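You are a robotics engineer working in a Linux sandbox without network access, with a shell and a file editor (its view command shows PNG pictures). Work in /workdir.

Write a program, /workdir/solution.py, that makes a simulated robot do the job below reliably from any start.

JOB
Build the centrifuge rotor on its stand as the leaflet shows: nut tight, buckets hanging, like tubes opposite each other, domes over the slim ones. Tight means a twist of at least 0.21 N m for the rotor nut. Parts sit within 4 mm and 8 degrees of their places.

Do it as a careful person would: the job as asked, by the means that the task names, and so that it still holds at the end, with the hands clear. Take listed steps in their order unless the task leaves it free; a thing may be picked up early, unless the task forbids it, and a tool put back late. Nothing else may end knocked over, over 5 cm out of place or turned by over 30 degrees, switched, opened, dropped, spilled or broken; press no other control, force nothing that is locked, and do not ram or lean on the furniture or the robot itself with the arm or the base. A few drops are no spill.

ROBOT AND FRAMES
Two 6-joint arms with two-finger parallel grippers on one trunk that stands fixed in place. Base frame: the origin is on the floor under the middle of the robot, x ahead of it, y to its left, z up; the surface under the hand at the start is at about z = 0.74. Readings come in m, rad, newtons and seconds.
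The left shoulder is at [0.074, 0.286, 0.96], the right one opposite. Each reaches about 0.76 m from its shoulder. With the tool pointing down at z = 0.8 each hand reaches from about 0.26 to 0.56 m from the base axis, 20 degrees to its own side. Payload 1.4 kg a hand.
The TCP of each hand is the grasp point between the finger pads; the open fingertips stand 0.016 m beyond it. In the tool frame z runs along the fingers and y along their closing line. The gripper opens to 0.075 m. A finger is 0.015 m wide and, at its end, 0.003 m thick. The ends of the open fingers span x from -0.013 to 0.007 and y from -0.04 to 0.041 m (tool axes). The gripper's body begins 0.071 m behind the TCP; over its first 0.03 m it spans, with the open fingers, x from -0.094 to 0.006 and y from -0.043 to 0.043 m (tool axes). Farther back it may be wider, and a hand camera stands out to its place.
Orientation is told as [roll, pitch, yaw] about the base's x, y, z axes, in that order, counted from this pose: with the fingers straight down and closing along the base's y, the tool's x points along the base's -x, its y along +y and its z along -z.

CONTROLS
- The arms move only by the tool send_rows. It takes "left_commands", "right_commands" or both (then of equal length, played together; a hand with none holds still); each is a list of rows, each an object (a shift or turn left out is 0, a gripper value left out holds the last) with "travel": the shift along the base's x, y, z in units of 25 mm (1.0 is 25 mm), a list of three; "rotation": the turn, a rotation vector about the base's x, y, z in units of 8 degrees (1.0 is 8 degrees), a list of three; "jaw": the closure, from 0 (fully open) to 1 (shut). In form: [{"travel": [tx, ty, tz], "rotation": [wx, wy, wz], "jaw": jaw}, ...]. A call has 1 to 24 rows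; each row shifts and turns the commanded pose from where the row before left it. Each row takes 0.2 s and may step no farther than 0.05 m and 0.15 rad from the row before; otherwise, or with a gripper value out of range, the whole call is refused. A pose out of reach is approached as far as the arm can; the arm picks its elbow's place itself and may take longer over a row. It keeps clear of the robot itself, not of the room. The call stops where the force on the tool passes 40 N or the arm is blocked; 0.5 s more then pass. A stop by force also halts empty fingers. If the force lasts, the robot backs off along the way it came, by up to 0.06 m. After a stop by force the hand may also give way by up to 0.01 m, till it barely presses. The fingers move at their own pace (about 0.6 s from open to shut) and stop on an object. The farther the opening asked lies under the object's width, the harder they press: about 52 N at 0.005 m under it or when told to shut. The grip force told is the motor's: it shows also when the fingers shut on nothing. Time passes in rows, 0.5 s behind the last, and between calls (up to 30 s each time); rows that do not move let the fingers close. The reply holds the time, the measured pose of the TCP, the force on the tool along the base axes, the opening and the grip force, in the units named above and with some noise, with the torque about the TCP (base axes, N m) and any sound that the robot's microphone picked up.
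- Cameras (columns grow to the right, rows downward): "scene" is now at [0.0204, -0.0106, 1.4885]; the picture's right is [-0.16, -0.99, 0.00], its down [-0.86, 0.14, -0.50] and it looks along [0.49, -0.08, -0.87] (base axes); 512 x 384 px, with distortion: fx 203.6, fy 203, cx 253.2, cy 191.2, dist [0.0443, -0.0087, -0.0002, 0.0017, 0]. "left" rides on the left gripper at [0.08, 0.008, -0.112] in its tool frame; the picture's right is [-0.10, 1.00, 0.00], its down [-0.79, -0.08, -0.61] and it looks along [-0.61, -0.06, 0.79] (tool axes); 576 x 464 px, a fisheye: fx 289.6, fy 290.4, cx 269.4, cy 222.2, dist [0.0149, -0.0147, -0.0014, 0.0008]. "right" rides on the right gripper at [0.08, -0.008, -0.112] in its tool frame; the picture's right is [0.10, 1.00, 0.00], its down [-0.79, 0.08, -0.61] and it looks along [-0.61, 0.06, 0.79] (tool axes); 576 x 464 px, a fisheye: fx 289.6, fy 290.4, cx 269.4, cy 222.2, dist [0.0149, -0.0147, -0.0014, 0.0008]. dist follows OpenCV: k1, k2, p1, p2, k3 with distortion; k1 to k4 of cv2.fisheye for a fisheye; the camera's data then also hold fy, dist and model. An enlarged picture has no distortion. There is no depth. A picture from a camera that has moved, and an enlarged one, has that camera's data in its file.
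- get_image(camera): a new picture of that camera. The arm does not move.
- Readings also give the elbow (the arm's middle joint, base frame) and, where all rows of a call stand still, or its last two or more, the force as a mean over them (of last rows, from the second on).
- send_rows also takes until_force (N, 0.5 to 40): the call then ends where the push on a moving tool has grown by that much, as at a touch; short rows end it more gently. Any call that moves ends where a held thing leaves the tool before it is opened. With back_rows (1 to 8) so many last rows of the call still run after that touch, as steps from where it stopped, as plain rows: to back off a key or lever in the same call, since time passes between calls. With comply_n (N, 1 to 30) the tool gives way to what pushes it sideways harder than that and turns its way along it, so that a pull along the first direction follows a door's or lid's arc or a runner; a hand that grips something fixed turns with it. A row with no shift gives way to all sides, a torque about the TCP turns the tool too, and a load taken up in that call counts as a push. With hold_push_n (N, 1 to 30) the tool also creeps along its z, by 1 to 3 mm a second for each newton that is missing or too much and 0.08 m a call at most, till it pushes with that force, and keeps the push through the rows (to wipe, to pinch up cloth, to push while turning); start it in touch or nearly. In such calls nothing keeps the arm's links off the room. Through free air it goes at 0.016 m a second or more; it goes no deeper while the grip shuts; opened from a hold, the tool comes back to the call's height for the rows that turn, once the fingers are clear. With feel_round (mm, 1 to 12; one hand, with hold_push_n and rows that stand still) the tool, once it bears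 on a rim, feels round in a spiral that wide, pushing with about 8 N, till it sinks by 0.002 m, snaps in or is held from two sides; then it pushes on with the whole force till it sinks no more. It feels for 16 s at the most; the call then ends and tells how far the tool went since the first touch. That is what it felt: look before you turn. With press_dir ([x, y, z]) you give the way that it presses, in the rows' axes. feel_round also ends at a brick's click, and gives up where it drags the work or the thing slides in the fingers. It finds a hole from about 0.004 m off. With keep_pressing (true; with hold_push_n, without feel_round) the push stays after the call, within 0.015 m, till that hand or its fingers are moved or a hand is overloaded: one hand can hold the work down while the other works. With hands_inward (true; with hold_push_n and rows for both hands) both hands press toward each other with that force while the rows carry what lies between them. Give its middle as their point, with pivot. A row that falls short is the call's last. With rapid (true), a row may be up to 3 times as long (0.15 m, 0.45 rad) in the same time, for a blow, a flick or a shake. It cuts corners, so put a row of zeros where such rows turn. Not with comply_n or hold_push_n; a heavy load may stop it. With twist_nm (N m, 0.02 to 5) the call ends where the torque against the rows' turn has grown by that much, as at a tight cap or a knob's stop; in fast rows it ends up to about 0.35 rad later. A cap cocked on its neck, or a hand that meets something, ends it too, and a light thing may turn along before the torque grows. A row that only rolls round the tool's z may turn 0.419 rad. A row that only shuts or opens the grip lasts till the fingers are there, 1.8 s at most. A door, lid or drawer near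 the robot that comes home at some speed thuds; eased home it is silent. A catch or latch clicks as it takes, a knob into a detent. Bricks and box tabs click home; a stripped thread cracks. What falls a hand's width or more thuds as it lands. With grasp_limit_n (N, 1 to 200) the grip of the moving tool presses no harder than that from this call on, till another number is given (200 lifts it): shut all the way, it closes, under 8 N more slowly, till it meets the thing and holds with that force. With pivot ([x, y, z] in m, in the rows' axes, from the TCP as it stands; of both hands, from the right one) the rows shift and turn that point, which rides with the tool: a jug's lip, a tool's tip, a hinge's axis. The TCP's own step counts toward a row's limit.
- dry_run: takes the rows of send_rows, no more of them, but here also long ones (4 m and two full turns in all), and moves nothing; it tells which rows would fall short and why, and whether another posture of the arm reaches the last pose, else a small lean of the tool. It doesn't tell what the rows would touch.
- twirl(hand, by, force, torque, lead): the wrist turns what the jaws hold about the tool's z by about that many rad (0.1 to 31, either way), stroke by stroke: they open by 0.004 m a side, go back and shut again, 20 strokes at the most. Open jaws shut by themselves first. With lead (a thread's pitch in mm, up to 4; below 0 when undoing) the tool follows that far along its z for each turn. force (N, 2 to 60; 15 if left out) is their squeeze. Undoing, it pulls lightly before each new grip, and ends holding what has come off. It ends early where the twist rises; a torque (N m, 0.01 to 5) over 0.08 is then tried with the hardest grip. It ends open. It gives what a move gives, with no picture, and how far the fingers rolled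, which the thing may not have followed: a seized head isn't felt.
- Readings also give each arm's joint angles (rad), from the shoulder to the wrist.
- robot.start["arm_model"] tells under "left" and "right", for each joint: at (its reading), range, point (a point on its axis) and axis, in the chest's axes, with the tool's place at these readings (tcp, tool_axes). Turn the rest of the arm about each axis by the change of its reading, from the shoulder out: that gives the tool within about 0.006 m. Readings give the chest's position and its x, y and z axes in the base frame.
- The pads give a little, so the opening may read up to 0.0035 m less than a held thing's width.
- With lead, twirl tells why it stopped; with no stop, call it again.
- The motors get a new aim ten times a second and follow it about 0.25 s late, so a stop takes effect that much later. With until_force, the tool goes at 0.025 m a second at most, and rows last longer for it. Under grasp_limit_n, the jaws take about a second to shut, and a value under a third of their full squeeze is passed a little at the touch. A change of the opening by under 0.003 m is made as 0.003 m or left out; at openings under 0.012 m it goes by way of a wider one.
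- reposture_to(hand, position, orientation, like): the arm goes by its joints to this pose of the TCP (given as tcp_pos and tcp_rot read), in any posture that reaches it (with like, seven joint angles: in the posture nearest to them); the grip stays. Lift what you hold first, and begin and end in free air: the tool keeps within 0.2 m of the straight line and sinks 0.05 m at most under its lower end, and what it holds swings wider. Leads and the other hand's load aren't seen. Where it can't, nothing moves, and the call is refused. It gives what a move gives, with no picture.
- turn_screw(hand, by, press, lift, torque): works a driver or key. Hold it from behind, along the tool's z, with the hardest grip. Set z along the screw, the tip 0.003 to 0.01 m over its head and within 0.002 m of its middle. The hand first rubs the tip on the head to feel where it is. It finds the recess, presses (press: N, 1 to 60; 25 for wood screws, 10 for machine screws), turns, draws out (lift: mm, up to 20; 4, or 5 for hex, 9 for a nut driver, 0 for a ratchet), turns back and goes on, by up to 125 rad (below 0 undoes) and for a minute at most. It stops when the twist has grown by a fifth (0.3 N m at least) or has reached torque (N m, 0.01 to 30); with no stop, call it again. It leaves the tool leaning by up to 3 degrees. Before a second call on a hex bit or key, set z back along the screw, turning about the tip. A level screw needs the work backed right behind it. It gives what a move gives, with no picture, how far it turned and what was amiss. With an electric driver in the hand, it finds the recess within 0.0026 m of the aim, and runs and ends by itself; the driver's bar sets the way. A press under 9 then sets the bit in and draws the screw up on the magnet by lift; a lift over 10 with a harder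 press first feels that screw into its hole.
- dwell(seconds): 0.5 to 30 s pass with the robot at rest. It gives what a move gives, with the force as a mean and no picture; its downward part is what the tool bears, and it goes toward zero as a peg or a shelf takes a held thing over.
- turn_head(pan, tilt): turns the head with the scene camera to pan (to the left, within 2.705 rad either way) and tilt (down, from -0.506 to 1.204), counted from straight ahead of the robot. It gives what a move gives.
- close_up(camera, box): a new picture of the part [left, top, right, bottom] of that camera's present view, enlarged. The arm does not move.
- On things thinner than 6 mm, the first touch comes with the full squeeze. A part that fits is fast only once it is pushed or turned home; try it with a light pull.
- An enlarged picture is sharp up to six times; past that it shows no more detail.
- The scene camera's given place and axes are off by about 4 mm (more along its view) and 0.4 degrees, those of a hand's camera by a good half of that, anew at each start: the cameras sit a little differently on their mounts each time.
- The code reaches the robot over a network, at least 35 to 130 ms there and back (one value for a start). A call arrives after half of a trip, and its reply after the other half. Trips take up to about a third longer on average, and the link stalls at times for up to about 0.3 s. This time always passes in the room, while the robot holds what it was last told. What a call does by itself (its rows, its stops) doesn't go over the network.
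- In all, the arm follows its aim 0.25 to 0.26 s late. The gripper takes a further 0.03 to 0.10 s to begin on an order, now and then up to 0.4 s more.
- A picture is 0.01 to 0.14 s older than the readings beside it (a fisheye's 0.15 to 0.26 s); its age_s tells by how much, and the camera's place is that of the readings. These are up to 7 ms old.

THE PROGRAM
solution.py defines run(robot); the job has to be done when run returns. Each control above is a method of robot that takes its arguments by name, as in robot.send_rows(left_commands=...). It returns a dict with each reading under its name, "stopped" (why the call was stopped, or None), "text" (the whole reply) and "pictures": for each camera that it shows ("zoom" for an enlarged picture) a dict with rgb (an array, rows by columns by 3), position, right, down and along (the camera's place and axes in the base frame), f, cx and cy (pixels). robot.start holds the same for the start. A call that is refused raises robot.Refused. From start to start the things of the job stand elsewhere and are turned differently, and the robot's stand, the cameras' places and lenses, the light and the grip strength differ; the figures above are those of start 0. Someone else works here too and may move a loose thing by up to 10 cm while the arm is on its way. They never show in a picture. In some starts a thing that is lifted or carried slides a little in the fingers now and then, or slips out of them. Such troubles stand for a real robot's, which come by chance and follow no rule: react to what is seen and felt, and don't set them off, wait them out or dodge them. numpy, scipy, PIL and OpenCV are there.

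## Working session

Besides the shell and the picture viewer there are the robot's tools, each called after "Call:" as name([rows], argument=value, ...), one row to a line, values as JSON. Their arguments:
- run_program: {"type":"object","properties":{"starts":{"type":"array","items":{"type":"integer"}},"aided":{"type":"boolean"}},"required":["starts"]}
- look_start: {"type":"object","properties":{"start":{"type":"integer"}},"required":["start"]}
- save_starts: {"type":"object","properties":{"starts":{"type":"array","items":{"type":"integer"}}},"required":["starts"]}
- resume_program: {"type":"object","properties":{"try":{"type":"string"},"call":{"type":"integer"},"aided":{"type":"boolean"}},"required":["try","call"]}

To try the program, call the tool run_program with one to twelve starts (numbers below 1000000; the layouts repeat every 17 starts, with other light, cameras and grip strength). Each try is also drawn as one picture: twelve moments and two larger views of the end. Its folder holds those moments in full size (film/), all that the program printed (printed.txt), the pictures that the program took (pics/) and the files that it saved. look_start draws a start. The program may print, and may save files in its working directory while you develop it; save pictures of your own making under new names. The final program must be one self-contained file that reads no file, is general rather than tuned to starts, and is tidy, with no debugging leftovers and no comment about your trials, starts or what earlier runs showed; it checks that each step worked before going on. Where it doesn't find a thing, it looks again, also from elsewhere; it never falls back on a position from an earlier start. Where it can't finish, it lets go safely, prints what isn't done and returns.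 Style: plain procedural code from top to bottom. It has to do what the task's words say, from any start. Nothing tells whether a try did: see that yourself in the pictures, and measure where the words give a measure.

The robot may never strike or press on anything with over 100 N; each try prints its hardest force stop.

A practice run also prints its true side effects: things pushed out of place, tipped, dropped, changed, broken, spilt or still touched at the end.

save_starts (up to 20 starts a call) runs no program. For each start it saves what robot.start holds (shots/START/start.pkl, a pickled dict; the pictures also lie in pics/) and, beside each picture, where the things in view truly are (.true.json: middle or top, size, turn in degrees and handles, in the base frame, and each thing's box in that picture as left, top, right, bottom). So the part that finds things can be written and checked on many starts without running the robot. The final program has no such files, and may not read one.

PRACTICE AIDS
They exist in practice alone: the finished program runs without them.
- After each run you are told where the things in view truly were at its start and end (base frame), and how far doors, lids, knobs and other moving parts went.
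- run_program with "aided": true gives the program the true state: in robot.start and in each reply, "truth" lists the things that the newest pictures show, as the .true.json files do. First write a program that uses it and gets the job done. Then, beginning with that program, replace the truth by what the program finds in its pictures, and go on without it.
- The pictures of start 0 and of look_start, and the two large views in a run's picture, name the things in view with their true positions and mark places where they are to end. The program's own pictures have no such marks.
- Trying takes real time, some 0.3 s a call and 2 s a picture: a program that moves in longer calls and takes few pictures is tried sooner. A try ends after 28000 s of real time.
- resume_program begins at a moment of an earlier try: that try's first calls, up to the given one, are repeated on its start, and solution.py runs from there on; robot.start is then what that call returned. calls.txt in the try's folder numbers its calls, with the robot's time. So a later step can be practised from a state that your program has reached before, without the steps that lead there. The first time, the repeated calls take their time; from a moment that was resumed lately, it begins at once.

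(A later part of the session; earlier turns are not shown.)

```bash
cd /workdir; cat src/d_motion.py src/e_plan.py
```

```text
# ---------------------------------------------------------------- keeping clear

def columns(skip=()):
    """The rack, the things and the table as upright columns: x, y, radius, top."""
    found = [[*place[:2], 0.038, TABLE + 0.063] for kind, place in world['homes'].values() if kind.endswith('tube')]
    for thing in world['things']:
        if not thing['hand'] and not any(thing is other for other in skip):
            for radius, foot, top in thing['walls']:
                for x, y, z in placed(thing['pose'], np.outer(np.linspace(top, foot, 5 if lying(thing) else 1), UP)):
                    found.append([x, y, radius, z + radius * lying(thing)])
            for box in thing['boxes']:
                corners = placed(thing['pose'], box)
                found.append([*corners.mean(0)[:2], np.linalg.norm((box[1] - box[0])[:2]) / 2, corners[:, 2].max()])
    return np.array(found + [[0, 0, 9, TABLE]])


def hand_points(gap):
    """Points on the underside of the fingers (first array) and of the rest of the hand, in the tool frame."""
    half = gap / MM / 2
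    fingers = [[x, sign * y, z] for z, far, thickness in FINGER for sign in (1, -1)
               for x, y in ((6, half), (6, half + thickness), (min(far - 3, 1.7 * far), half + thickness / 3))]
    body = [[x, y, -68] for x in (-94, -44, 6) for y in (-50, 0, 50)] + [[x, 0, -115] for x in (30, 55)]
    body += [[x, 0, z] for x in (-94, 6) for z in (-120, -170, -210)]
    camera = [[87 + x, y, -121 + z] for x, z in ((16, 0), (0, 16), (-16, 0), (0, -16)) for y in (-20, 0, 20)]
    return np.array(fingers) * MM, np.array(body + camera) * MM


def gaps(points, solids):
    """How far each point lies beside each column and above it."""
    beside = np.hypot(points[..., None, 0] - solids[:, 0], points[..., None, 1] - solids[:, 1]) - solids[:, 2]
    return beside, points[..., None, 2] - solids[:, 3]


def clearance(poses, gap, skip=()):
    """How far the hand stays from other things and the trunk at each pose. The fingers' height is known best."""
    solids = np.vstack([columns(skip), [0, 0, 0.16, 2]])
    least = []
    for points, trust in zip(hand_points(gap), (5, 1)):
        beside, above = gaps(placed(poses, points), solids)
        least.append(np.maximum(beside, trust * above).min((-1, -2)))
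    return np.minimum(*least)


def held_by(side):
    return next((thing for thing in world['things'] if thing['hand'] == side and thing['kind'] != 'fingers'), None)


def holds(side, kind):
    return -9 < opening(side) / MM - GRIPS[kind][0] < 2


def slipped(side):
    """Whether the hand should have a part and has not."""
    return held_by(side) is not None and not holds(side, held_by(side)['kind'])


def lift_needed(side, poses):
    """How much higher each pose must be for the hand and its load to pass well over everything."""
    points, load = np.vstack(hand_points(0.075)), held_by(side)
    if load:
        radii = load['radius'] / MM * np.array([0.2, 0.6, 1])
        rims = [ring(radius, height, 25) for radius in radii for height in (0, load['height'] / MM)]
        points = np.vstack([points, placed(load['pose'], np.vstack(rims)[:, :3])])
    beside, above = gaps(placed(poses, points), columns())
    return np.where(beside < 0.03, OVERHEAD - above, 0).max((-1, -2)).clip(0)


# ---------------------------------------------------------------- moving

def command(side, steps, jaw=None, **options):
    """Sends twists as rows. Returns why the robot stopped, or None."""
    rows = [dict(travel=(step[:3] / 0.025).tolist(), rotation=(step[3:] / (8 * DEG)).tolist()) for step in steps]
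    if jaw is not None:
        rows[0]['jaw'] = jaw
    for first in range(0, len(rows), 24):
        note(world['robot'].send_rows(**{side + '_commands': rows[first:first + 24]}, **options))
        stop = world['reply']['stopped'] or ('out of reach' if 'out of reach' in world['reply']['text'] else None)
        if stop:
            break
    return stop


def follow(side, poses, pace=0.03, jaw=None, rest=3, **options):
    """Moves the tool through true poses in straight legs of at most pace metres a row, and lets it come to rest."""
    readings = [world['reading'][side]] + [reading_for(side, pose) for pose in poses]
    steps = []
    for start, goal in zip(readings, readings[1:]):
        leg = twist_between(start, goal)
        count = int(max(np.linalg.norm(leg[:3]) / pace, np.linalg.norm(leg[3:]) / 0.14)) + 1
        steps += [leg / count] * count
    return command(side, steps + [np.zeros(6)] * rest, jaw, **options)


def miss(side, goal):
    """How far the tool is from a pose, counting a degree as 1.5 mm."""
    error = twist_between(tool_now(side), goal)
    return np.linalg.norm(np.r_[error[:3], error[3:] * 1.5 * MM / DEG])


def settle(side, goal, within=1 * MM, tries=4, pace=0.02):
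    """Moves straight to a pose and works off what the soft joints leave over."""
    for _ in range(tries):
        if miss(side, goal) < within or follow(side, [goal], pace):
            break
    return miss(side, goal) < 3 * within


def rise(side, goal):
    """Goes straight up to a pose; a load first takes up some of the way."""
    for _ in range(3):
        if goal[2, 3] - tool_now(side)[2, 3] < 6 * MM or follow(side, [goal]):
            break
    return goal[2, 3] - tool_now(side)[2, 3] < 12 * MM


def way_between(side, start, goal):
    """Poses from start to goal by the shortest turn, or wrist joint by wrist joint where that leaves more room."""
    leg = twist_between(start, goal)
    shares = np.linspace(0, 1, int(max(np.linalg.norm(leg[:2]) / 0.033, np.linalg.norm(leg[3:]) / 0.11)) + 3)
    shares -= 0.08 * np.sin(2 * np.pi * shares)
    direct = np.array([nudged(start, leg * share) for share in shares])
    plane = turned(outward(side, start[:3, 3] + leg[:3] / 2))
    first, last = Rotation.from_matrix(plane.T @ direct[[0, -1], :3, :3] @ FINGERS_DOWN).as_euler('YXZ')
    axes = plane @ Rotation.from_euler('YXZ', first + np.outer(shares, last - first)).as_matrix() @ FINGERS_DOWN
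    return max(direct, frame(direct[:, :3, 3], axes), key=lambda poses: min(posture(side, poses)[2].min().round(2), 0.1))


def travel(side, goal, gap=0.075):
    """Goes up, over everything that is in the way, and to the goal or as far above it as clears its neighbours.

    Empty fingers open to the gap on the way; a load is carried gently.
    """
    poses = way_between(side, tool_now(side), goal)
    needed = poses[:, 2, 3] + lift_needed(side, poses)
    heights = [min(needed[:k + 2].max(), needed[max(k - 1, 0):].max()) for k in range(len(poses))]
    path = [raised(pose, height - pose[2, 3]) for pose, height in zip(poses, heights)]
    pace, jaw = (0.025, None) if held_by(side) else (0.048, jaw_for(gap))
    return rise(side, path[0]) and not slipped(side) and not follow(side, path[1:], pace, jaw)


def jaw_for(gap):
    return float(np.clip(1 - gap / 0.075, 0, 1))


def open_to(side, gap):
    command(side, [np.zeros(6)], jaw_for(gap))


def shut(side, force):
    command(side, [np.zeros(6)], 1.0, grasp_limit_n=force)


def park(side):
    pose = frame([0.26, 0.45 * SIGN[side], 1.02], tool_axes(0.15, 0))
    if miss(side, pose) > 0.04:
        travel(side, pose)


def take_turn(side):
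    """Sends the other arm out of the way."""
    park('left' if side == 'right' else 'right')


# ---------------------------------------------------------------- choosing a grip

# Per part: its width at the grip and the fingertips' height over its foot (mm), and the squeeze (N).
GRIPS = {'yoke': (42, 19.5, 200), 'nut': (31, 4.5, 30), 'bucket': (50, 77.5, 40), 'dome': (51, 38, 20),
         'yellow adapter': (42.8, 81, 30), 'blue adapter': (42.8, 81, 30), 'slim tube': (21.6, 103, 20), 'wide tube': (34.6, 103, 20)}
TILTS = np.arange(8, 62, 4) * DEG
HEADINGS = np.arange(-150, 151, 5) * DEG


def make_seat(kind, support, over, offset, entry, release=1, play=3.5, turn=0):
    """Where a part belongs, in mm: upright, at an offset from a point on the axis of its support.

    The part first meets the support at the entry's height over the seat. It is let go at the release's height,
    or within the play above that if it is held up there.
    """
    return dict(kind=kind, support=support, over=over, offset=np.array(offset, float), entry=entry, release=release,
                play=play, turn=turn, period=SHAPES[kind]['period'], lean=np.eye(3))


def seat_pose(seat):
    yaw = yaw_of(seat['support']['pose']) + seat['turn']
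    return frame(point_on(seat['support'], seat['over']) + turned(yaw) @ seat['offset'] * MM, turned(yaw))


def table_seat(kind, pose):
    """A seat in which a loose part rests with this pose, on the table or in the rack."""
    stand, = of_kind('stand')
    offset = (pose[:3, 3] - point_on(stand, 0)) @ turned(yaw_of(stand['pose'])) / MM
    entry = 60 if kind.endswith('tube') and pose[2, 2] > 0.5 else 4
    return dict(make_seat(kind, stand, 0, offset, entry, release=0, play=12), period=0, lean=pose[:3, :3])


def gap_for(kind):
    return (GRIPS[kind][0] + 15) * MM


def grip_pose(kind, foot, tilt, heading):
    """The fingers' pose round a part that stands upright on this foot point."""
    axes = tool_axes(tilt, heading)
    tip = foot + np.multiply.outer(GRIPS[kind][1] * MM + 5 * MM * np.sin(tilt), UP)
    return frame(tip - axes @ [1 * MM, 0, 16 * MM], axes)


def all_grips(kind, foot):
    return grip_pose(kind, foot, *(grid.ravel() for grid in np.meshgrid(TILTS, HEADINGS, indexing='ij')))


def room_at(side, kind, poses, lift, skip):
    """For each pose: 1 where the hand has ample reach and room, from there up to the lift; 0 at the limit."""
    middle = poses[:, :3, 3].mean(0)
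    usual = frame(middle, tool_axes(0.6, outward(side, middle)))
    offset = twist_between(usual, reading_for(side, usual))
    readings = frame(poses[:, :3, 3] + offset[:3], rotation(offset[3:]) @ poses[:, :3, :3])
    room = np.minimum(posture(side, readings)[2], posture(side, raised(readings, lift))[2]) / 0.3
    some = room > -0.3
    room[some] = np.minimum(room[some], clearance(poses[some], gap_for(kind), skip) / 0.015)
    return np.minimum(room, 1)


def grip_room(side, kind, foot, lift, skip):
    """The room for each tilt and heading round an upright part."""
    return room_at(side, kind, all_grips(kind, foot), lift, skip).reshape(len(TILTS), -1)


def grip_scores(side, kind, foot, lift, skip):
    """The room, less a little for an unusual tilt or heading."""
    return grip_room(side, kind, foot, lift, skip) - 0.08 * (HEADINGS - outward(side, foot)) ** 2 - 0.25 * abs(TILTS[:, None] - 0.4)


def view_blocked(side, thing):
    """For each tilt and heading: whether other things hide a thing's top from the hand that comes down on it."""
    eyes = (raised(all_grips(thing['kind'], thing['pose'][:3, 3]), 0.02) @ world['mount'][side])[:, None, :3, 3]
    top = point_on(thing, 1000 * thing['height'])
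    beside, above = gaps(top + (eyes - top) * np.linspace(0.2, 1, 6)[:, None], columns([thing]))
    return (np.maximum(beside, above) < 4 * MM).any((1, 2)).reshape(len(TILTS), -1)


def take_scores(side, thing):
    foot, near = thing['pose'][:3, 3], columns([thing])
    near = near[np.linalg.norm(near[:, :2] - foot[:2], axis=1) - near[:, 2] < thing['radius'] + 0.04]
    lift = max(near[:, 3].max() + 0.015 - foot[2], 0.04)
    return grip_scores(side, thing['kind'], foot, lift, [thing]) - 0.35 * view_blocked(side, thing)


def plan_grip(side, thing, seat):
    """The tilt and the headings for taking a thing and for setting it into its seat that leave the most room."""
    goal, take = seat_pose(seat), take_scores(side, thing)
    put = grip_scores(side, thing['kind'], goal[:3, 3] + (seat['release'] + 1) * MM * UP, (seat['entry'] + 15) * MM, [thing])
    turn = HEADINGS - HEADINGS[:, None]
    score = np.minimum(take[:, :, None], put[:, None]) + 0.2 * (take[:, :, None] + put[:, None]) - 9 * (abs(turn) > 2.8)
    if seat['period']:
        score -= 9 * (abs(wrapped(turn - yaw_of(goal) + yaw_of(thing['pose']), seat['period'])) > 2.6 * DEG)
    tilt, first, second = np.unravel_index(score.argmax(), score.shape)
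    grip = grip_pose(thing['kind'], np.zeros(3), TILTS[tilt], HEADINGS[first])
    return dict(side=side, thing=thing, seat=seat, score=score.max(), grip=grip, put=HEADINGS[second])


def room_beside_rotor(places):
    """How far places on the table lie from where the yoke's arms and the buckets will be."""
    ends = placed(of_kind('stand')[0]['pose'], np.array(QUARTERS)[:, :, 0] * 0.072)
    return np.linalg.norm(places[..., None, :2] - ends[:, :2], axis=-1).min(-1) - 0.044


def free_spots(thing):
    """Spots on the table, between places where parts have stood, and the room round each; the handiest first."""
    homes = np.array([[*place[:2], TABLE] for _, place in world['homes'].values()])
    spots = np.vstack([(share * homes + (1 - share) * homes[:, None]).reshape(-1, 3) for share in (0, 0.2, 0.35, 0.5)])
    room = np.minimum(gaps(spots, columns([thing])[:-1])[0].min(1), room_beside_rotor(spots) - 0.015)
    effort = 0.05 * np.linalg.norm(spots - point_on(thing, 0), axis=1) + (spots[:, 0] - 0.5).clip(0)
    order = np.argsort(effort - np.minimum(room, 0.07))
    best = order[np.sort(np.unique(spots[order, :2] // 0.05, axis=0, return_index=True)[1])[:16]]
    return spots[best], room[best]


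def empty_holes(kind):
    """The places in the rack where tubes of this kind have stood and none stands now."""
    tubes = [thing for thing in of_kind(kind) if not lying(thing)]
    return np.array([place for other, place in world['homes'].values() if other == kind
                     and all(np.linalg.norm(point_on(tube, 0) - place) > 0.02 for tube in tubes)]).reshape(-1, 3)


def side_grips(kind):
    """Grips from above on a lying part, in the axes of its resting pose: at its top or further down, the hand either way round."""
    slants = np.arange(42, 139, 8) * DEG
    drops = {'nut': [0], 'dome': [0], 'slim tube': [0, 35, 70], 'wide tube': [0, 35, 70]}.get(kind, [0, 40, 68])
    grips = np.concatenate([grip_pose(kind, np.array([6, 0, -drop]) * MM, slants, 0) for drop in drops])
    if kind == 'bucket':  # not over the pins
        grips = grips[(grips[:, 2, 2] < 0) | (grips[:, 2, 3] < 0.05)]
    return np.concatenate([grips, grips @ frame([0, 0, 0], turned(np.pi))])


def plan_recovery(side, thing):
    """A plan to stand a fallen part up, or else to lay it down elsewhere in a direction that allows this."""
    kind, grips = thing['kind'], side_grips(thing['kind'])
    rolls = frame([0, 0, 0], turned((np.array([0, -10, 10, -20, 20]) if lying(thing) else np.arange(0, 360, 15)) * DEG))
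    now = resting_pose(thing)
    yaws, (spots, room) = turned(np.arange(24) * 15 * DEG), free_spots(thing)
    feet = empty_holes(kind) if kind.endswith('tube') else spots[room > min(thing['radius'] + 0.025, room.max() - MM)]
    upright = frame(feet[:, None], yaws).reshape(-1, 4, 4)
    spots = spots[room > min(thing['height'] / 2 + 0.015, room.max() - MM)] + thing['radius'] * UP
    level = frame(spots[:, None], yaws @ ON_ITS_SIDE).reshape(-1, 4, 4) @ frame(-thing['height'] / 2 * UP)
    take, stand, lay = (np.array([room_at(side, kind, poses @ grip, 0.07, [thing]) for grip in grips]) for poses in (now @ rolls, upright, level))
    take -= 0.1 * abs(rolls[:, 0, 1]) * lying(thing)
    roll, take = rolls[take.argmax(1)], take.max(1, keepdims=True)
    stand[(grips[:, 2, 2] > -0.35) | (grips[:, 2, 3] < 0.65 * thing['height'])] = -9
    afterward = np.minimum(lay, stand.max(1, keepdims=True)).max(0)
    goals, put = np.concatenate([upright, level]), np.hstack([stand, np.minimum(lay, afterward)])
    least = np.minimum(np.minimum(take, put), np.repeat([1, 0.4], [len(upright), len(level)]))
    ease = 0.01 * (goals[:, :3, :3] * now[:3, :3]).sum((1, 2)) - 0.1 * np.linalg.norm(goals[:, :3, 3] - now[:3, 3], axis=1)
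    grip, goal = np.unravel_index((least + 0.1 * (take + put) + ease).argmax(), least.shape)
    return dict(side=side, thing=thing, seat=table_seat(kind, goals[goal]), score=least[grip, goal],
                grip=roll[grip] @ grips[grip], put=heading_of(grips[grip]))


def sides_near(thing):
    return sorted(SIGN, key=lambda side: distance_from(side, thing['pose']))


def plan_move(planner, thing, *seat):
    """A plan for the nearer arm, or for the other one if that has more room."""
    near, far = sides_near(thing)
    plan = planner(near, thing, *seat)
    return plan if plan['score'] > 0.3 else max(plan, planner(far, thing, *seat), key=lambda plan: plan['score'])


def urgency(plan):
    """Far seats and far parts come first, so that the hand need not pass over the near ones."""
    far = 3 * distance_from(plan['side'], seat_pose(plan['seat'])) + distance_from(plan['side'], plan['thing']['pose'])
    return min(plan['score'], 0.8) + 0.1 * plan['score'] + far
```

```bash
cd /workdir; cat src/f_steps.py src/z_run.py
```

```text
# ---------------------------------------------------------------- finding the parts

# Where a hand goes to look over the table: x, y to its own side, z, tilt, heading to its own side.
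LOOKOUTS = [(0.31, 0.28, 1.04, 0.25, 0), (0.33, 0.12, 1.02, 0.3, -0.5), (0.40, 0.27, 1.04, 0.6, 0),
            (0.28, 0.27, 0.99, 0.05, 0), (0.33, 0.44, 1.03, 0.3, -0.3), (0.40, 0.15, 1.03, 0.5, 0.4)]


class Unfinished(Exception):
    """The job cannot be taken further."""


def review(side):
    """Looks over the table: drops the loose things that are not where they were, and adds those that are new."""
    for seat in world['seats']:
        if world['mishap'] and lacking(seat['kind']) and not filled(seat):
            check_seat(side, seat)
    picture = look(side)
    eye = viewpoint(picture)[1][:3, 3]
    near = [thing for thing in world['things'] if loose(thing) and np.linalg.norm(point_on(thing, 50) - eye) < 0.45]
    doubtful = [thing for thing, edges in in_view(picture, near) if missed(thing) and len(edges) > 0.4 * len(thing['edges'])]
    for thing in doubtful:
        look_at(side, thing, (6, 0.2, 0.1, 3))
        if missed(thing):
            forget(thing)
    picture = look(side) if doubtful else picture
    spots = [(kind, spot) for kind in TOPPLING if world['mishap'] and lacking(kind) for spot in fallen_spots(picture, kind)]
    for kind, spot in spots:
        if lacking(kind) and gaps(spot, columns()[:-1])[0].min() > 0:
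            identify(look(side, spot, 0.12), kind, ways_to_rest(kind, eye, spot), (10, 0.5, 1, 12))
    discover(look(side) if spots else picture)
    for thing in [thing for thing in world['things'] if seen(thing) and loose(thing) and not lying(thing)]:
        world['homes'][thing['slot'].start] = thing['kind'], point_on(thing, 0)
        if thing['period'] and not thing['keyed'] and np.linalg.norm(point_on(thing, 70) - eye) < 0.55:
            enlarged = look(side, point_on(thing, 70), 0.08)
            if seen(thing):
                find_turn(enlarged, thing)
                fit(enlarged, [thing])


def ready(kind):
    return [thing for thing in of_kind(kind) if thing['keyed'] or not thing['period'] or lying(thing)]


def go_to_lookout(side, x, y, z, tilt, heading):
    take_turn(side)
    travel(side, frame([x, y * SIGN[side], z], tool_axes(tilt, heading * SIGN[side])))


def search(kinds, sides):
    """Looks from one place after another till all things of these kinds are known."""
    for lookout in LOOKOUTS:
        for side in sides:
            if all(len(ready(kind)) == COUNTS[kind] for kind in kinds):
                return
            go_to_lookout(side, *lookout)
            review(side)


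def find_stand(sides):
    search(['stand'], sides)
    if not ready('stand'):
        raise Unfinished('the stand was not found')
    return ready('stand')[0]


# ---------------------------------------------------------------- taking a part

def close_in(side, thing, grip, heights):
    """Brings the open fingers down round a thing, looking at it from each height (mm). False if it is not there."""
    def goal(height):
        return raised(resting_pose(thing) @ grip, height * MM) @ np.linalg.inv(world['fingers'][side]['pose'])

    for height in heights:
        if not settle(side, goal(height), 5 * MM, tries=1):
            return False
        look_at(side, thing, (4, 0.5, 0.5, 2))
        if missed(thing):
            return False
    return settle(side, goal(0), 1.2 * MM, tries=6)


def grasp(side, thing):
    """Shuts the fingers on a thing and tracks it in the hand from here on."""
    shut(side, GRIPS[thing['kind']][2])
    if not holds(side, thing['kind']):
        open_to(side, gap_for(thing['kind']))
        return False
    set_pose(thing, np.linalg.inv(tool_now(side)) @ thing['pose'], (1.5, 1.5, 1.5, 2 * thing['keyed']), side)
    thing['mounted'] = False
    return True


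def back_off(side, height=0.04):
    follow(side, [raised(tool_now(side), height)], 0.02)


def take(plan):
    side, thing, grip, gap = plan['side'], plan['thing'], plan['grip'], gap_for(plan['thing']['kind'])
    depth = thing['radius'] / MM + 6 if lying(thing) else thing['height'] / MM - GRIPS[thing['kind']][1]
    least = min(clearance(resting_pose(thing) @ grip, gap, [thing]) - 5 * MM, 3 * MM)
    take_turn(side)
    arrived = travel(side, raised(resting_pose(thing) @ grip, (depth + 45) * MM), gap)
    review(side)
    if not (arrived and known(thing) and known(plan['seat']['support']) and clearance(resting_pose(thing) @ grip, gap, [thing]) > least):
        return False
    if close_in(side, thing, grip, (depth + 12, 2)):
        plan['home'] = table_seat(thing['kind'], resting_pose(thing))
        if grasp(side, thing):
            world['carrying'] = plan
            return True
    back_off(side, (depth + 40) * MM)
    forget(thing)
    return False


# ---------------------------------------------------------------- setting a part in

def carry_pose(plan, height):
    """The tool's pose that has the held part as it is to sit, but this high (mm) over its seat."""
    seat, goal, back = plan['seat'], seat_pose(plan['seat']), np.linalg.inv(plan['thing']['pose'])
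    yaw = plan['put'] - heading_of(back)
    if seat['period']:
        yaw -= wrapped(yaw - yaw_of(goal), seat['period'])
    return frame(goal[:3, 3] + height * MM * UP, seat['lean'] @ turned(yaw)) @ back


def off_seat(thing, seat, height=0):
    """How far a part is from its seat: sideways at this height over its foot and upward (mm), and its lean (degrees)."""
    foot, goal, axis = point_on(thing, 0), seat_pose(seat)[:3, 3], seat['lean'][:, 2]
    lean = np.arccos(min((point_on(thing, 1000) - foot) @ axis, 1))
    return np.linalg.norm((point_on(thing, height) - goal - height * MM * axis)[:2]) / MM, (foot - goal)[2] / MM, lean / DEG


def look_at_joint(plan):
    """Looks at the held part and its support together. False if one of them is not where it should be."""
    side, thing, seat = plan['side'], plan['thing'], plan['seat']
    doubt(thing, (0.7, 0.7, 1, thing['keyed']))
    top, low = point_on(thing, 1000 * thing['height']), seat_pose(seat)[:3, 3] + (seat['entry'] - 30) * MM * UP
    picture = look(side, (top + low) / 2, max(np.linalg.norm(top - low) / 2 + 0.025, 0.075, 1.15 * thing['radius']))
    look_again(picture, thing, (5, 6, 6, 4 * thing['keyed']))
    look_again(picture, seat['support'], (4, 1, 1, 2))
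    if thing['pins'] and seen(thing):
        find_turn(picture, thing, slack=0)
        fit(picture, [thing])
    return seen(thing) and not missed(seat['support'])


def line_up(plan):
    """Brings the held part to just over the mouth of its seat."""
    side, thing, seat = plan['side'], plan['thing'], plan['seat']

    def there(height, tolerance):
        sideways, up, lean = off_seat(thing, seat)
        return sideways < tolerance and lean < 1.5 * tolerance and -3 < up - height < 5

    first = max(off_seat(thing, seat)[1] - seat['entry'] - 10, 16)
    for step, (height, tolerance) in enumerate(((first, 3), (8, 0.9), (5, 1), (5, 1.4), (5, 1.8), (5, 2.2))):
        goal = carry_pose(plan, seat['entry'] + height)
        for _ in range(4):
            if there(seat['entry'] + height, tolerance) or follow(side, [goal], 0.02):
                break
            if miss(side, goal) > 22 * MM:
                return False
        if slipped(side):
            return False
        if look_at_joint(plan) and step and there(seat['entry'] + height, tolerance + 0.3):
            return True
    return False


def wiggle(side, twist):
    """Circles and twists a little, so that a part that bears on a rim slides off it into the hole."""
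    angles = np.arange(17) * np.pi / 4
    radii = 5 * MM * np.sin(angles / 4).clip(0) ** 0.7
    path = np.c_[radii * np.cos(angles), radii * np.sin(angles), np.zeros((17, 3)), twist * np.sin(angles / 2)]
    return command(side, list(np.diff(path, axis=0)) + [np.zeros(6)] * 3)


def lower(plan):
    """Lowers the held part into its seat; past the mouth the seat guides it. False if something holds it up."""
    side, thing, seat = plan['side'], plan['thing'], plan['seat']
    behind, wiggled_at = 0, np.inf
    while (height := off_seat(thing, seat)[1]) > seat['release'] + 1.5:
        step = min(height - seat['release'], 8 if height > seat['entry'] - 10 or height < 14 else min(height - 12, 24))
        guided = height < seat['entry'] and off_seat(thing, seat)[0] < 2
        if follow(side, [raised(tool_now(side), -step * MM) if guided else carry_pose(plan, height - step)], 0.008):
            return False
        behind = max(behind + 0.75 * step - height + off_seat(thing, seat)[1], 0)
        if behind > 7:
            if off_seat(thing, seat)[1] < seat['release'] + seat['play']:
                return not follow(side, [raised(tool_now(side), 4 * MM)])
            if wiggled_at - height < 4 or wiggle(side, 7 * DEG * thing['keyed']):
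                return False
            behind, wiggled_at = 2, height
    return True


def sits(side, thing, seat):
    """Looks whether a part is in its seat."""
    picture = look_at(side, thing, (5, 8, 8, 4))
    sideways, up, lean = off_seat(thing, seat, 700 * thing['height'])
    return seen(thing) and shows_colour(picture, thing) and sideways < 4 and abs(up) < 3.5 and lean < 6


def let_go(side, thing, seat):
    """Opens the fingers, draws back and sees whether the part then sits in its seat."""
    yaw = yaw_of(seat['lean'].T @ (tool_now(side) @ thing['pose'])[:3, :3])
    open_to(side, gap_for(thing['kind']))
    set_pose(thing, frame(seat_pose(seat)[:3, 3], seat['lean'] @ turned(yaw)), (1.5, 2, 1.5, 2))
    for height in (0.04, 0.03):
        back_off(side, height)
        if sits(side, thing, seat):
            return True
    return False


def check_seat(side, seat):
    """Looks whether a part that was lost has dropped into this seat."""
    thing = add_thing(seat['kind'], seat_pose(seat), (1.5, 2, 1.5, 2))
    thing['keyed'] = seat['period'] > 0
    thing['mounted'] = sits(side, thing, seat) and thing['match'] > MATCH + 0.15
    if not thing['mounted']:
        forget(thing)


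def put_back(plan):
    """Sets the held part down where it was taken from."""
    plan = dict(plan, seat=plan['home'], put=heading_of(plan['grip']))
    travel(plan['side'], carry_pose(plan, plan['seat']['entry'] + 25))
    line_up(plan)
    lower(plan)
    if not let_go(plan['side'], plan['thing'], plan['seat']):
        forget(plan['thing'])


def set_in(plan):
    """Carries the held part to its seat. False if it was lost on the way, did not go in or does not sit there."""
    side, thing, seat = plan['side'], plan['thing'], plan['seat']
    for _ in range(4):
        arrived = travel(side, carry_pose(plan, seat['entry'] + 25))
        if arrived and not slipped(side) and line_up(plan) and lower(plan):
            look_at_joint(plan)
            if not slipped(side) and off_seat(thing, seat)[1] < seat['release'] + seat['play'] + 1:
                return let_go(side, thing, seat)
        if slipped(side):
            print(f"A {thing['kind']} has slipped out of the fingers.")
            open_to(side, gap_for(thing['kind']))
            forget(thing)
            world['mishap'] = True
            return False
        if missed(seat['support']) and loose(seat['support']):
            forget(seat['support'])
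            review(side)
            seat['support'] = find_stand([side])
    put_back(plan)
    return False


def find_top(thing):
    """Looks at one end of a lying part to tell its top from its foot. Returns the part as found, if it is still there."""
    side, pose, middle = sides_near(thing)[0], resting_pose(thing), point_on(thing, 500 * thing['height'])
    slant = wrapped(np.arctan2(*pose[1::-1, 2]) - outward(side, middle), np.pi)
    near_end = middle - turned(outward(side, middle) + slant)[:, 0] * thing['height'] / 2
    views = [frame(near_end + 0.08 * UP, tool_axes(tilt, outward(side, middle) + share * slant)) for tilt in (0.4, 0.7, 1) for share in (0.7, 0.3)]
    take_turn(side)
    travel(side, max(views, key=lambda view: min(posture(side, raised(view, 0.05))[2], 0.2)))
    picture = look(side, middle, 0.085)
    if thing['match'] is None:
        return thing
    forget(thing)
    reverse = resting_pose(thing) @ frame(thing['height'] * UP, np.diag([1, -1, -1]))
    return identify(picture, thing['kind'], [resting_pose(thing), reverse], (4, 0.5, 1.5, 4))


def recover(thing):
    """Stands a lying part up, or else turns it or moves a neighbour aside so that this can be done next."""
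    thing = find_top(thing)
    if not thing:
        return
    plan = plan_move(plan_recovery, thing)
    distance, neighbour = min(((np.linalg.norm(point_on(other, 0) - point_on(thing, 50)), other) for other in movable()),
                              key=lambda pair: pair[0], default=(np.inf, None))
    if plan['score'] < 0.3 and distance < 0.14:
        plan = plan_aside(neighbour)
    if plan['score'] < -0.3:
        raise Unfinished(f"a {thing['kind']} has fallen where no hand can take it")
    if take(plan):
        set_in(plan)


def filled(seat):
    return any(np.linalg.norm(thing['pose'][:3, 3] - seat_pose(seat)[:3, 3]) < 0.03 for thing in of_kind(seat['kind'], True))


def fill(seats, sides):
    """Puts a part of the right kind into each of the seats. After a mishap, parts are also looked for lying down."""
    world['seats'] = seats
    for _ in range(len(seats) + 10):
        search({seat['kind'] for seat in seats if not filled(seat)}, sides)
        empty = [seat for seat in seats if not filled(seat)]
        if not empty:
            return
        if not known(empty[0]['support']):
            empty[0]['support'] = find_stand(sides)
        moves = [(thing, seat) for seat in empty for thing in ready(seat['kind']) if loose(thing)]
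        if not moves and world['mishap']:
            raise Unfinished(f"a {empty[0]['kind']} was not found")
        fallen = next((thing for thing, _ in moves if lying(thing)), None)
        plans = [plan_move(plan_grip, thing, seat) for thing, seat in moves if not lying(thing)]
        if fallen and (not plans or plan_move(plan_recovery, fallen)['score'] > 0.3):
            recover(fallen)
        elif plans and take(plan := max(plans, key=urgency)) and set_in(plan):
            plan['thing']['mounted'] = True
        else:
            world['mishap'] = True
    for seat in seats:
        if not filled(seat):
            raise Unfinished(f"a {seat['kind']} could not be put into its place")


# ---------------------------------------------------------------- making room

def movable():
    return [thing for thing in world['things'] if loose(thing) and not lying(thing) and thing['kind'].endswith(('adapter', 'dome', 'bucket'))]


def plan_aside(thing):
    spots = free_spots(thing)[0]
    spot = spots[np.argmax(np.linalg.norm(spots - point_on(thing, 0), axis=1) > 0.05)]
    return plan_move(plan_grip, thing, table_seat(thing['kind'], frame(spot)))


def make_room():
    """Moves the loose parts aside that stand where the rotor will reach."""
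    for _ in range(4):
        find_stand(['left', 'right'])
        close = [thing for thing in movable() if room_beside_rotor(point_on(thing, 0)) < thing['radius'] + 6 * MM]
        if not close:
            return
        if take(plan := plan_aside(close[0])):
            set_in(plan)


# ---------------------------------------------------------------- the nut

def plan_strokes(nut):
    """The arm and tilt that allow the longest strokes about the nut, and the headings of a clockwise stroke."""
    options = []
    for side in SIGN:
        room = grip_room(side, 'nut', point_on(nut, 0), 0.01, [nut] + of_kind('yoke') + of_kind('stand'))
        for tilt, row in zip(TILTS, room):
            for run in np.split(np.arange(len(row)), np.flatnonzero(np.diff(row > 0.4)) + 1):
                if row[run[0]] > 0.4:
                    headings = HEADINGS[run[max(len(run) - 27, 0) // 2:][:27]]
                    options.append((np.ptp(headings) - 2 * abs(tilt - 0.45), side, tilt, headings))
    if not options:
        raise Unfinished('no hand can turn the nut')
    _, side, tilt, headings = max(options, key=lambda option: option[0])
    return side, tilt, np.linspace(headings[-1], headings[0], int(np.ptp(headings) / 0.13) + 2)


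def grip_nut(side, nut, tilt, headings, force):
    """Swings the open fingers back round the nut to the start of a stroke and shuts them."""
    foot = point_on(of_kind('yoke')[0], 30)
    foot[2] = max(point_on(nut, 1)[2], foot[2] + 3 * MM)
    poses = grip_pose('nut', foot, tilt, headings) @ np.linalg.inv(world['fingers'][side]['pose'])
    follow(side, poses[np.argmin([miss(side, pose) for pose in poses])::-1])
    if not settle(side, poses[0], 1.8 * MM, tries=3):
        return False
    shut(side, force)
    return holds(side, 'nut')


def about_stud(side, angles):
    """The tool's present pose turned clockwise about the stud by each angle, and a little lower."""
    axis = point_on(of_kind('yoke')[0], 30)
    return frame(axis - np.outer(angles, UP) * 0.4 * MM, turned(-angles)) @ frame(-axis) @ tool_now(side)


def tighten(side, sweep):
    """Turns on in small steps till the torque has risen enough. Returns the torque."""
    torques = [0]
    for pose in about_stud(side, np.arange(3 * DEG, sweep, 3 * DEG)):
        if follow(side, [pose], rest=4):
            break
        torques.append(world['reply'][side + '_torque'][2])
        if min(torques[-2:]) > TIGHT or torques[-1] > TIGHT + 0.12:
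            break
    return torques[-1]


def screw_down(nut):
    """Runs the nut down stroke by stroke, and tightens it once it lies on the hub."""
    yoke, = of_kind('yoke')
    side, tilt, headings = plan_strokes(nut)
    middle = headings[len(headings) // 2]
    take_turn(side)
    travel(side, raised(grip_pose('nut', point_on(nut, 0), tilt, middle), 0.05), gap_for('nut'))
    if not close_in(side, nut, grip_pose('nut', np.zeros(3), tilt, middle), (25, 6)):
        raise Unfinished('the nut is not on its stud')
    stopped, torque = False, 0
    for _ in range(int(60 / np.ptp(headings))):
        last = stopped and (point_on(nut, 0) - point_on(yoke, 30))[2] < 1.5 * MM
        if grip_nut(side, nut, tilt, headings, 200 if last else 20):
            if last:
                torque = tighten(side, np.ptp(headings))
            else:
                stopped = follow(side, about_stud(side, headings[0] - headings[1:]), rest=0, twist_nm=0.25 if stopped else 0.14)
        open_to(side, 0.042)
        doubt(nut, (0.3, 0.5, 0.5, 0))
        doubt(yoke, (0.2, 0.1, 0.1, 0.3))
        look(side, point_on(nut, 5), 0.06)
        if torque > TIGHT:
            back_off(side)
            print(f'The nut is tightened with {torque:.2f} N m.')
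            return
    raise Unfinished('the nut does not get tight')


# ---------------------------------------------------------------- the job

def begin(robot):
    start = robot.start
    world.update(robot=robot, things=[], homes={}, seats=[], mishap=False, carrying=None, reading={}, bias={side: np.zeros(3) for side in SIGN},
                 errors=np.zeros(2 * ARM_SIZE), cov=block_diag(*map(arm_covariance, SIGN)))
    note(start)
    world['lens'] = {side: dict(start['pictures'][side], rgb=None, size=np.array(start['pictures'][side]['rgb'].shape[1::-1])) for side in SIGN}
    world['looked from'] = {side: world['reading'][side] for side in SIGN}
    world['mount'] = {side: np.linalg.inv(world['reading'][side]) @ camera_pose(start['pictures'][side]) for side in SIGN}
    world['fingers'] = {side: add_thing('fingers', np.eye(4), (2, 2, 0.2, 0.2), side) for side in SIGN}


def survey():
    search([kind for kind in COUNTS if kind not in ('stand', 'yoke', 'bucket')], ['right'])
    search(['stand', 'yoke', 'bucket'], ['left'])


def mount_yoke():
    make_room()
    fill([make_seat('yoke', find_stand(['left', 'right']), 85, [0, 0, 0], entry=44)], ['left', 'right'])
    of_kind('stand')[0]['mounted'] = True


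def fasten_nut():
    fill([make_seat('nut', of_kind('yoke')[0], 37, [0, 0, 0], entry=7, release=0, play=2.5)], ['right', 'left'])
    screw_down(of_kind('nut')[0])


def hang_buckets():
    make_room()
    fill([make_seat('bucket', of_kind('yoke')[0], 12, [75, 0, -67.3], entry=73, play=6, turn=k * np.pi / 2)
          for k in range(4)], ['left', 'right'])


def insert_adapters():
    """Like adapters go into opposite buckets; the pair that is harder to reach gets no domes later."""
    middle = of_kind('yoke')[0]['pose'][:2, 3]
    buckets = sorted(of_kind('bucket'), key=lambda bucket: np.arctan2(*(bucket['pose'][:2, 3] - middle)))
    farthest = np.argmax([distance_from('right', bucket['pose']) for bucket in buckets])
    kinds = ['blue adapter', 'yellow adapter']
    fill([make_seat(kinds[(k - farthest) % 2], bucket, 88, [0, 0, -82.7], entry=83, release=4)
          for k, bucket in enumerate(buckets)], ['right', 'left'])


def insert_tubes():
    fill([make_seat(kind, adapter, 95, [0, 0, -88.9], entry=89)
          for kind, holder in (('wide tube', 'blue adapter'), ('slim tube', 'yellow adapter')) for adapter in of_kind(holder)], ['right', 'left'])


def put_on_domes():
    buckets = [min(of_kind('bucket'), key=lambda bucket: np.linalg.norm(bucket['pose'][:3, 3] - tube['pose'][:3, 3]))
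               for tube in of_kind('slim tube')]
    fill([make_seat('dome', bucket, 88, [0, 0, -10], entry=10) for bucket in buckets], ['right', 'left'])


def check_rotor():
    """Looks once more at each part of the rotor that the domes do not cover."""
    go_to_lookout('right', *LOOKOUTS[1])
    for thing in [thing for thing in world['things'] if thing['mounted']]:
        look_at('right', thing, (1.5, 1.5, 1.5, 1))
        if missed(thing):
            raise Unfinished(f"a {thing['kind']} is not seen in its place any more")


STEPS = [(survey, 'finding the parts'), (mount_yoke, 'the yoke'), (fasten_nut, 'the nut'), (hang_buckets, 'the buckets'),
         (insert_adapters, 'the adapters'), (insert_tubes, 'the tubes'), (put_on_domes, 'the domes'), (check_rotor, 'the last check')]


def clear_hands():
    """Puts back what a hand still holds, and moves both hands away from the work."""
    for side in SIGN:
        if held_by(side):
            put_back(world['carrying'])
        elif opening(side) < 0.07:
            open_to(side, opening(side) + 0.012)
    for side in SIGN:
        park(side)


def run(robot):
    begin(robot)
    for number, (step, _) in enumerate(STEPS):
        try:
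            step()
        except (Unfinished, robot.Refused) as trouble:
            print(f'Stopped: {trouble}. Not done:', ', '.join(name for _, name in STEPS[number:]) + '.')
            break
    else:
        print('The rotor is built.')
    clear_hands()
```

```bash
cd /workdir; cat /tmp/sub.py | head -30; ls tools; cat tools/hook.py tools/wrap_all.py tools/wrap_drop.py tools/build.py
```

```text
import re
def sub(f,a,b,n=1):
    s=open('/workdir/src/'+f).read(); assert s.count(a)>=1,(f,a); assert n==0 or s.count(a)==n,(f,a,s.count(a)); open('/workdir/src/'+f,'w').write(s.replace(a,b))
# ---- base
__pycache__
build.py
c_all.py
c_pins.py
d_pins.py
dev.py
drops.py
e1.py
ev.py
f1.py
g1.py
g2.py
g3.py
geo.py
hook.py
kin.py
layouts.py
lg.py
lows.py
mont.py
r1.py
stats.py
t_arm.py
t_cal.py
t_col.py
t_dbg.py
t_det.py
t_edge.py
t_f.py
t_faint.py
t_finger.py
t_fric.py
t_grp.py
t_id.py
t_id2.py
t_inhand.py
t_inhand2.py
t_lie.py
t_near.py
t_off.py
t_plan.py
t_rec.py
t_seat.py
t_see.py
t_time.py
t_track.py
t_turn.py
t_turn2.py
tr.py
v_pins.py
wrap_all.py
wrap_drop.py
"""dev wrapper: logs, overlays, checkpoints"""
from dev import *
import os
cv2.setNumThreads(1)
D=dict(n=0,looks=0,truth=None,verbose=True)
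class Spy:
    def __init__(s,robot): s.r=robot; s.start=robot.start; s.Refused=robot.Refused
    def __getattr__(s,name):
        f=getattr(s.r,name)
        def g(**k):
            r=f(**k); D['n']+=1
            if r.get('truth') is not None and r.get('pictures'): D['truth']=r['truth']
            if name=='send_rows':
                h='left' if 'left_commands' in k else 'right'; rows=k[h+'_commands']; M.note(r)
                pickle.dump((D['n'],h,k,{a:b for a,b in r.items() if a not in('pictures','truth')},(M.held_by(h) or {}).get('kind')),open('moves.pkl','ab'))
                tr=np.sum([q['travel'] for q in rows],0)*25; ro=np.sum([q['rotation'] for q in rows],0)*8
                log('  c%d t%.0f %s n%d d%s r%s -> %s F%s T%s w%.1f %s %s'%(D['n'],r['t'],h[0],len(rows),f1(tr),f1(ro),f1(M.tool_now(h)[:3,3]*1e3),f1(r[h+'_contact_force']),f2(r[h+'_torque']),r[h+'_grip_width']*1e3,r['stopped'] or '',' '.join(l for l in r['text'].split('\n') if not(l.startswith(('t:','left_','right_','chest','head')) or 'joints allow' in l))))
            return r
        return g
def f1(v): return '['+' '.join('%.1f'%x for x in v)+']'
def f2(v): return '['+' '.join('%.2f'%x for x in v)+']'
def log(s):
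    with open('log.txt','a') as f: f.write(s+'\n')
def truth_of(t):
    P=M.point_on(t,500*t['height']); c=[q for q in D['truth'] or [] if NAMES.get(q['name'])==t['kind']]
    if not c: return None
    return min(c,key=lambda q:np.linalg.norm(np.array(q['centre'])-P))
def state(t):
    q=truth_of(t); s='%s%d:%s'%(t['kind'][:2],t['slot'].start//6-9,'-' if t['match'] is None else int(t['match']*100))
    return s,q
def install(robot,resume=None):
    spy=Spy(robot)
    if resume:
        M.world.update(pickle.load(open(resume,'rb'))); M.world['robot']=spy; D['n']=M.world['calls']; M.note(robot.start if 'left_tcp_pos' in robot.start else M.world['reply']); [t.update(M.SHAPES[t['kind']]) for t in M.world['things']]
    else: M.begin(spy)
    if resume: upgrade(os.path.dirname(resume))
    look=M.look
    def spied(side,*a,**k):
        os.makedirs('lk',exist_ok=True); st=pickle.dumps({k:v for k,v in M.world.items() if k not in('robot','reply')}|{'reply':{k:v for k,v in M.world['reply'].items() if k!='pictures'}})
        t0=time.time(); T0=M.tool_now(side); pic=look(side,*a,**k); pickle.dump((st,side,{k:v for k,v in pic.items() if k not in('smooth','gx','gy','free','fields','side','reading')},D['truth']),open('lk/%d.pkl'%D['n'],'wb'))
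        T=M.viewpoint(pic)[0]
        vis=[t for t in M.world['things'] if t['match'] is not None and t['hand'] in(None,side)]
        log('L%d %s f%d corr%s %s'%(D['n'],side[0],pic['f'],f1(M.twist_between(T0,T)*np.r_[[1e3]*3,[57.3]*3]),' '.join(state(t)[0] for t in vis)))
        h=M.held_by(side)
        if h:
            q=truth_of(h); P=T@h['pose']
            log('     held %s at %s lean%s yaw%.1f inhand%s %s'%(h['kind'],f1(M.point_on(h,500*h['height'])*1e3),f1(P[:2,2]*57.3),np.degrees(M.yaw_of(P)),f1(np.r_[M.placed(h['pose'],np.array([[0,0,h['height']]]))[0]*1e3,np.degrees(np.arctan2(-h['pose'][0,2],-h['pose'][2,2])),h['pose'][1,2]*57.3]),q and (q['centre'],q['yaw'],q['tilt'])))
        os.makedirs('ov',exist_ok=True); cv2.imwrite('ov/%04d.jpg'%D['n'],overlay(pic),[1,88])
        return pic
    M.look=spied
    for name in ('take','set_in'):
        def wrap(f,name):
            def g(plan):
                checkpoint(); log('== %s c%d %s %s score%.2f tilt%d take%d put%d'%(name,D['n'],plan['side'],plan['thing']['kind'],plan['score'],np.degrees(np.arccos(-plan['grip'][2,2])),M.heading_of(plan['grip'])*57.3,plan['put']*57.3)+(' LYING' if M.lying(plan['thing']) else '')+' seat %s axis %s'%(f1(M.seat_pose(plan['seat'])[:3,3]*1e3),f1(plan['seat']['lean'][:,2])))
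                M.world['plan']=plan; r=f(plan); log('== %s -> %s'%(name,r))
                if name=='set_in': log('   OFF %s %s match %s'%(plan['thing']['kind'],f1(M.off_seat(plan['thing'],plan['seat'],700*plan['thing']['height'])),plan['thing']['match'])); compare([plan['thing'],plan['seat']['support']])
                return r
            return g
        setattr(M,name,wrap(getattr(M,name),name))
def checkpoint():
    os.makedirs('ck',exist_ok=True); M.world['calls']=D['n']
    pickle.dump({k:v for k,v in M.world.items() if k!='robot'},open('ck/%d.pkl'%D['n'],'wb'))
def compare(things=None):
    for t in things or M.world['things'][2:]:
        q=truth_of(t); P=M.point_on(t,500*t['height'])
        log('   %-14s est %s lean%s yaw %.1f | %s'%(t['kind'],f1(P*1e3),f1(t['pose'][:2,2]*57.3),np.degrees(M.yaw_of(t['pose'])),q and (q['centre'],q['yaw'],q['tilt'],q['foot_top_z'])))
import sys; sys.path.insert(0,'/workdir/tools')
from hook import *
import resource,traceback
def run(robot):
    install(robot)
    try:
        for step,_ in M.STEPS:
            checkpoint(); log('#### '+step.__name__); step()
        print('DONE')
    except Exception as e:
        log(traceback.format_exc()); print('FAIL',step.__name__,repr(e))
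    checkpoint(); M.clear_hands(); compare(); log('rss %d cpu %.0f'%(resource.getrusage(0).ru_maxrss/1024,time.process_time()))
import sys; sys.path.insert(0,'/workdir/tools')
from hook import *
import resource,traceback
CHANCE={'yoke':.15,'nut':.2,'bucket':.2,'adapter':.25,'tube':.3,'dome':.4}
def run(robot):
    install(robot)
    rng=np.random.default_rng(int(abs(robot.start['left_tcp_pos'][0])*1e4)+1)
    travel,command=M.travel,M.command; S=dict(arm=False,done=set())
    def my_travel(side,goal,gap=.075):
        h=M.held_by(side); p=M.world['carrying']; key=p and id(p['seat'])
        if h and p['seat']['offset'][2]!=0 or h and h['kind'] in('yoke','nut'):
            if key not in S['done'] and p['seat']['support']['kind']!='stand' or key not in S['done'] and h['kind']=='yoke':
                S['done'].add(key); S.setdefault('keep',[]).append(p['seat']); S['arm']=rng.random()<CHANCE[h['kind'].split()[-1]]
        r=travel(side,goal,gap); S['arm']=False; return r
    def my_command(side,steps,jaw=None,**o):
        if S['arm'] and np.linalg.norm(np.sum(steps,0)[:2])>.03:
            S['arm']=False; k=int(rng.integers(0,min(24,max(1,int((len(steps)-3)*.9))))); h=M.held_by(side)
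            rows=[dict(travel=(s[:3]/.025).tolist(),rotation=(s[3:]/(8*M.DEG)).tolist()) for s in steps][:24]
            rows[k]['jaw']=M.jaw_for(M.gap_for(h['kind'])); rows=rows[:k+3]; log('== DROP %s row %d of %d'%(h['kind'],k,len(steps)))
            M.note(M.world['robot'].send_rows(**{side+'_commands':rows})); return M.world['reply']['stopped'] or 'dropped'
        return command(side,steps,jaw,**o)
    M.travel,M.command=my_travel,my_command
    M.screw_down=lambda nut:None
    for step,_ in M.STEPS:
        checkpoint(); log('#### '+step.__name__)
        try: step()
        except Exception as e:
            log(traceback.format_exc()); print('FAIL',step.__name__,repr(e))
            if step in (M.survey,M.mount_yoke): break
    checkpoint(); M.clear_hands(); compare(); log('rss %d cpu %.0f'%(resource.getrusage(0).ru_maxrss/1024,time.process_time()))
import glob
open('/workdir/main.py','w').write(''.join(open(f).read() for f in sorted(glob.glob('/workdir/src/*.py'))).rstrip()+'\n')
```

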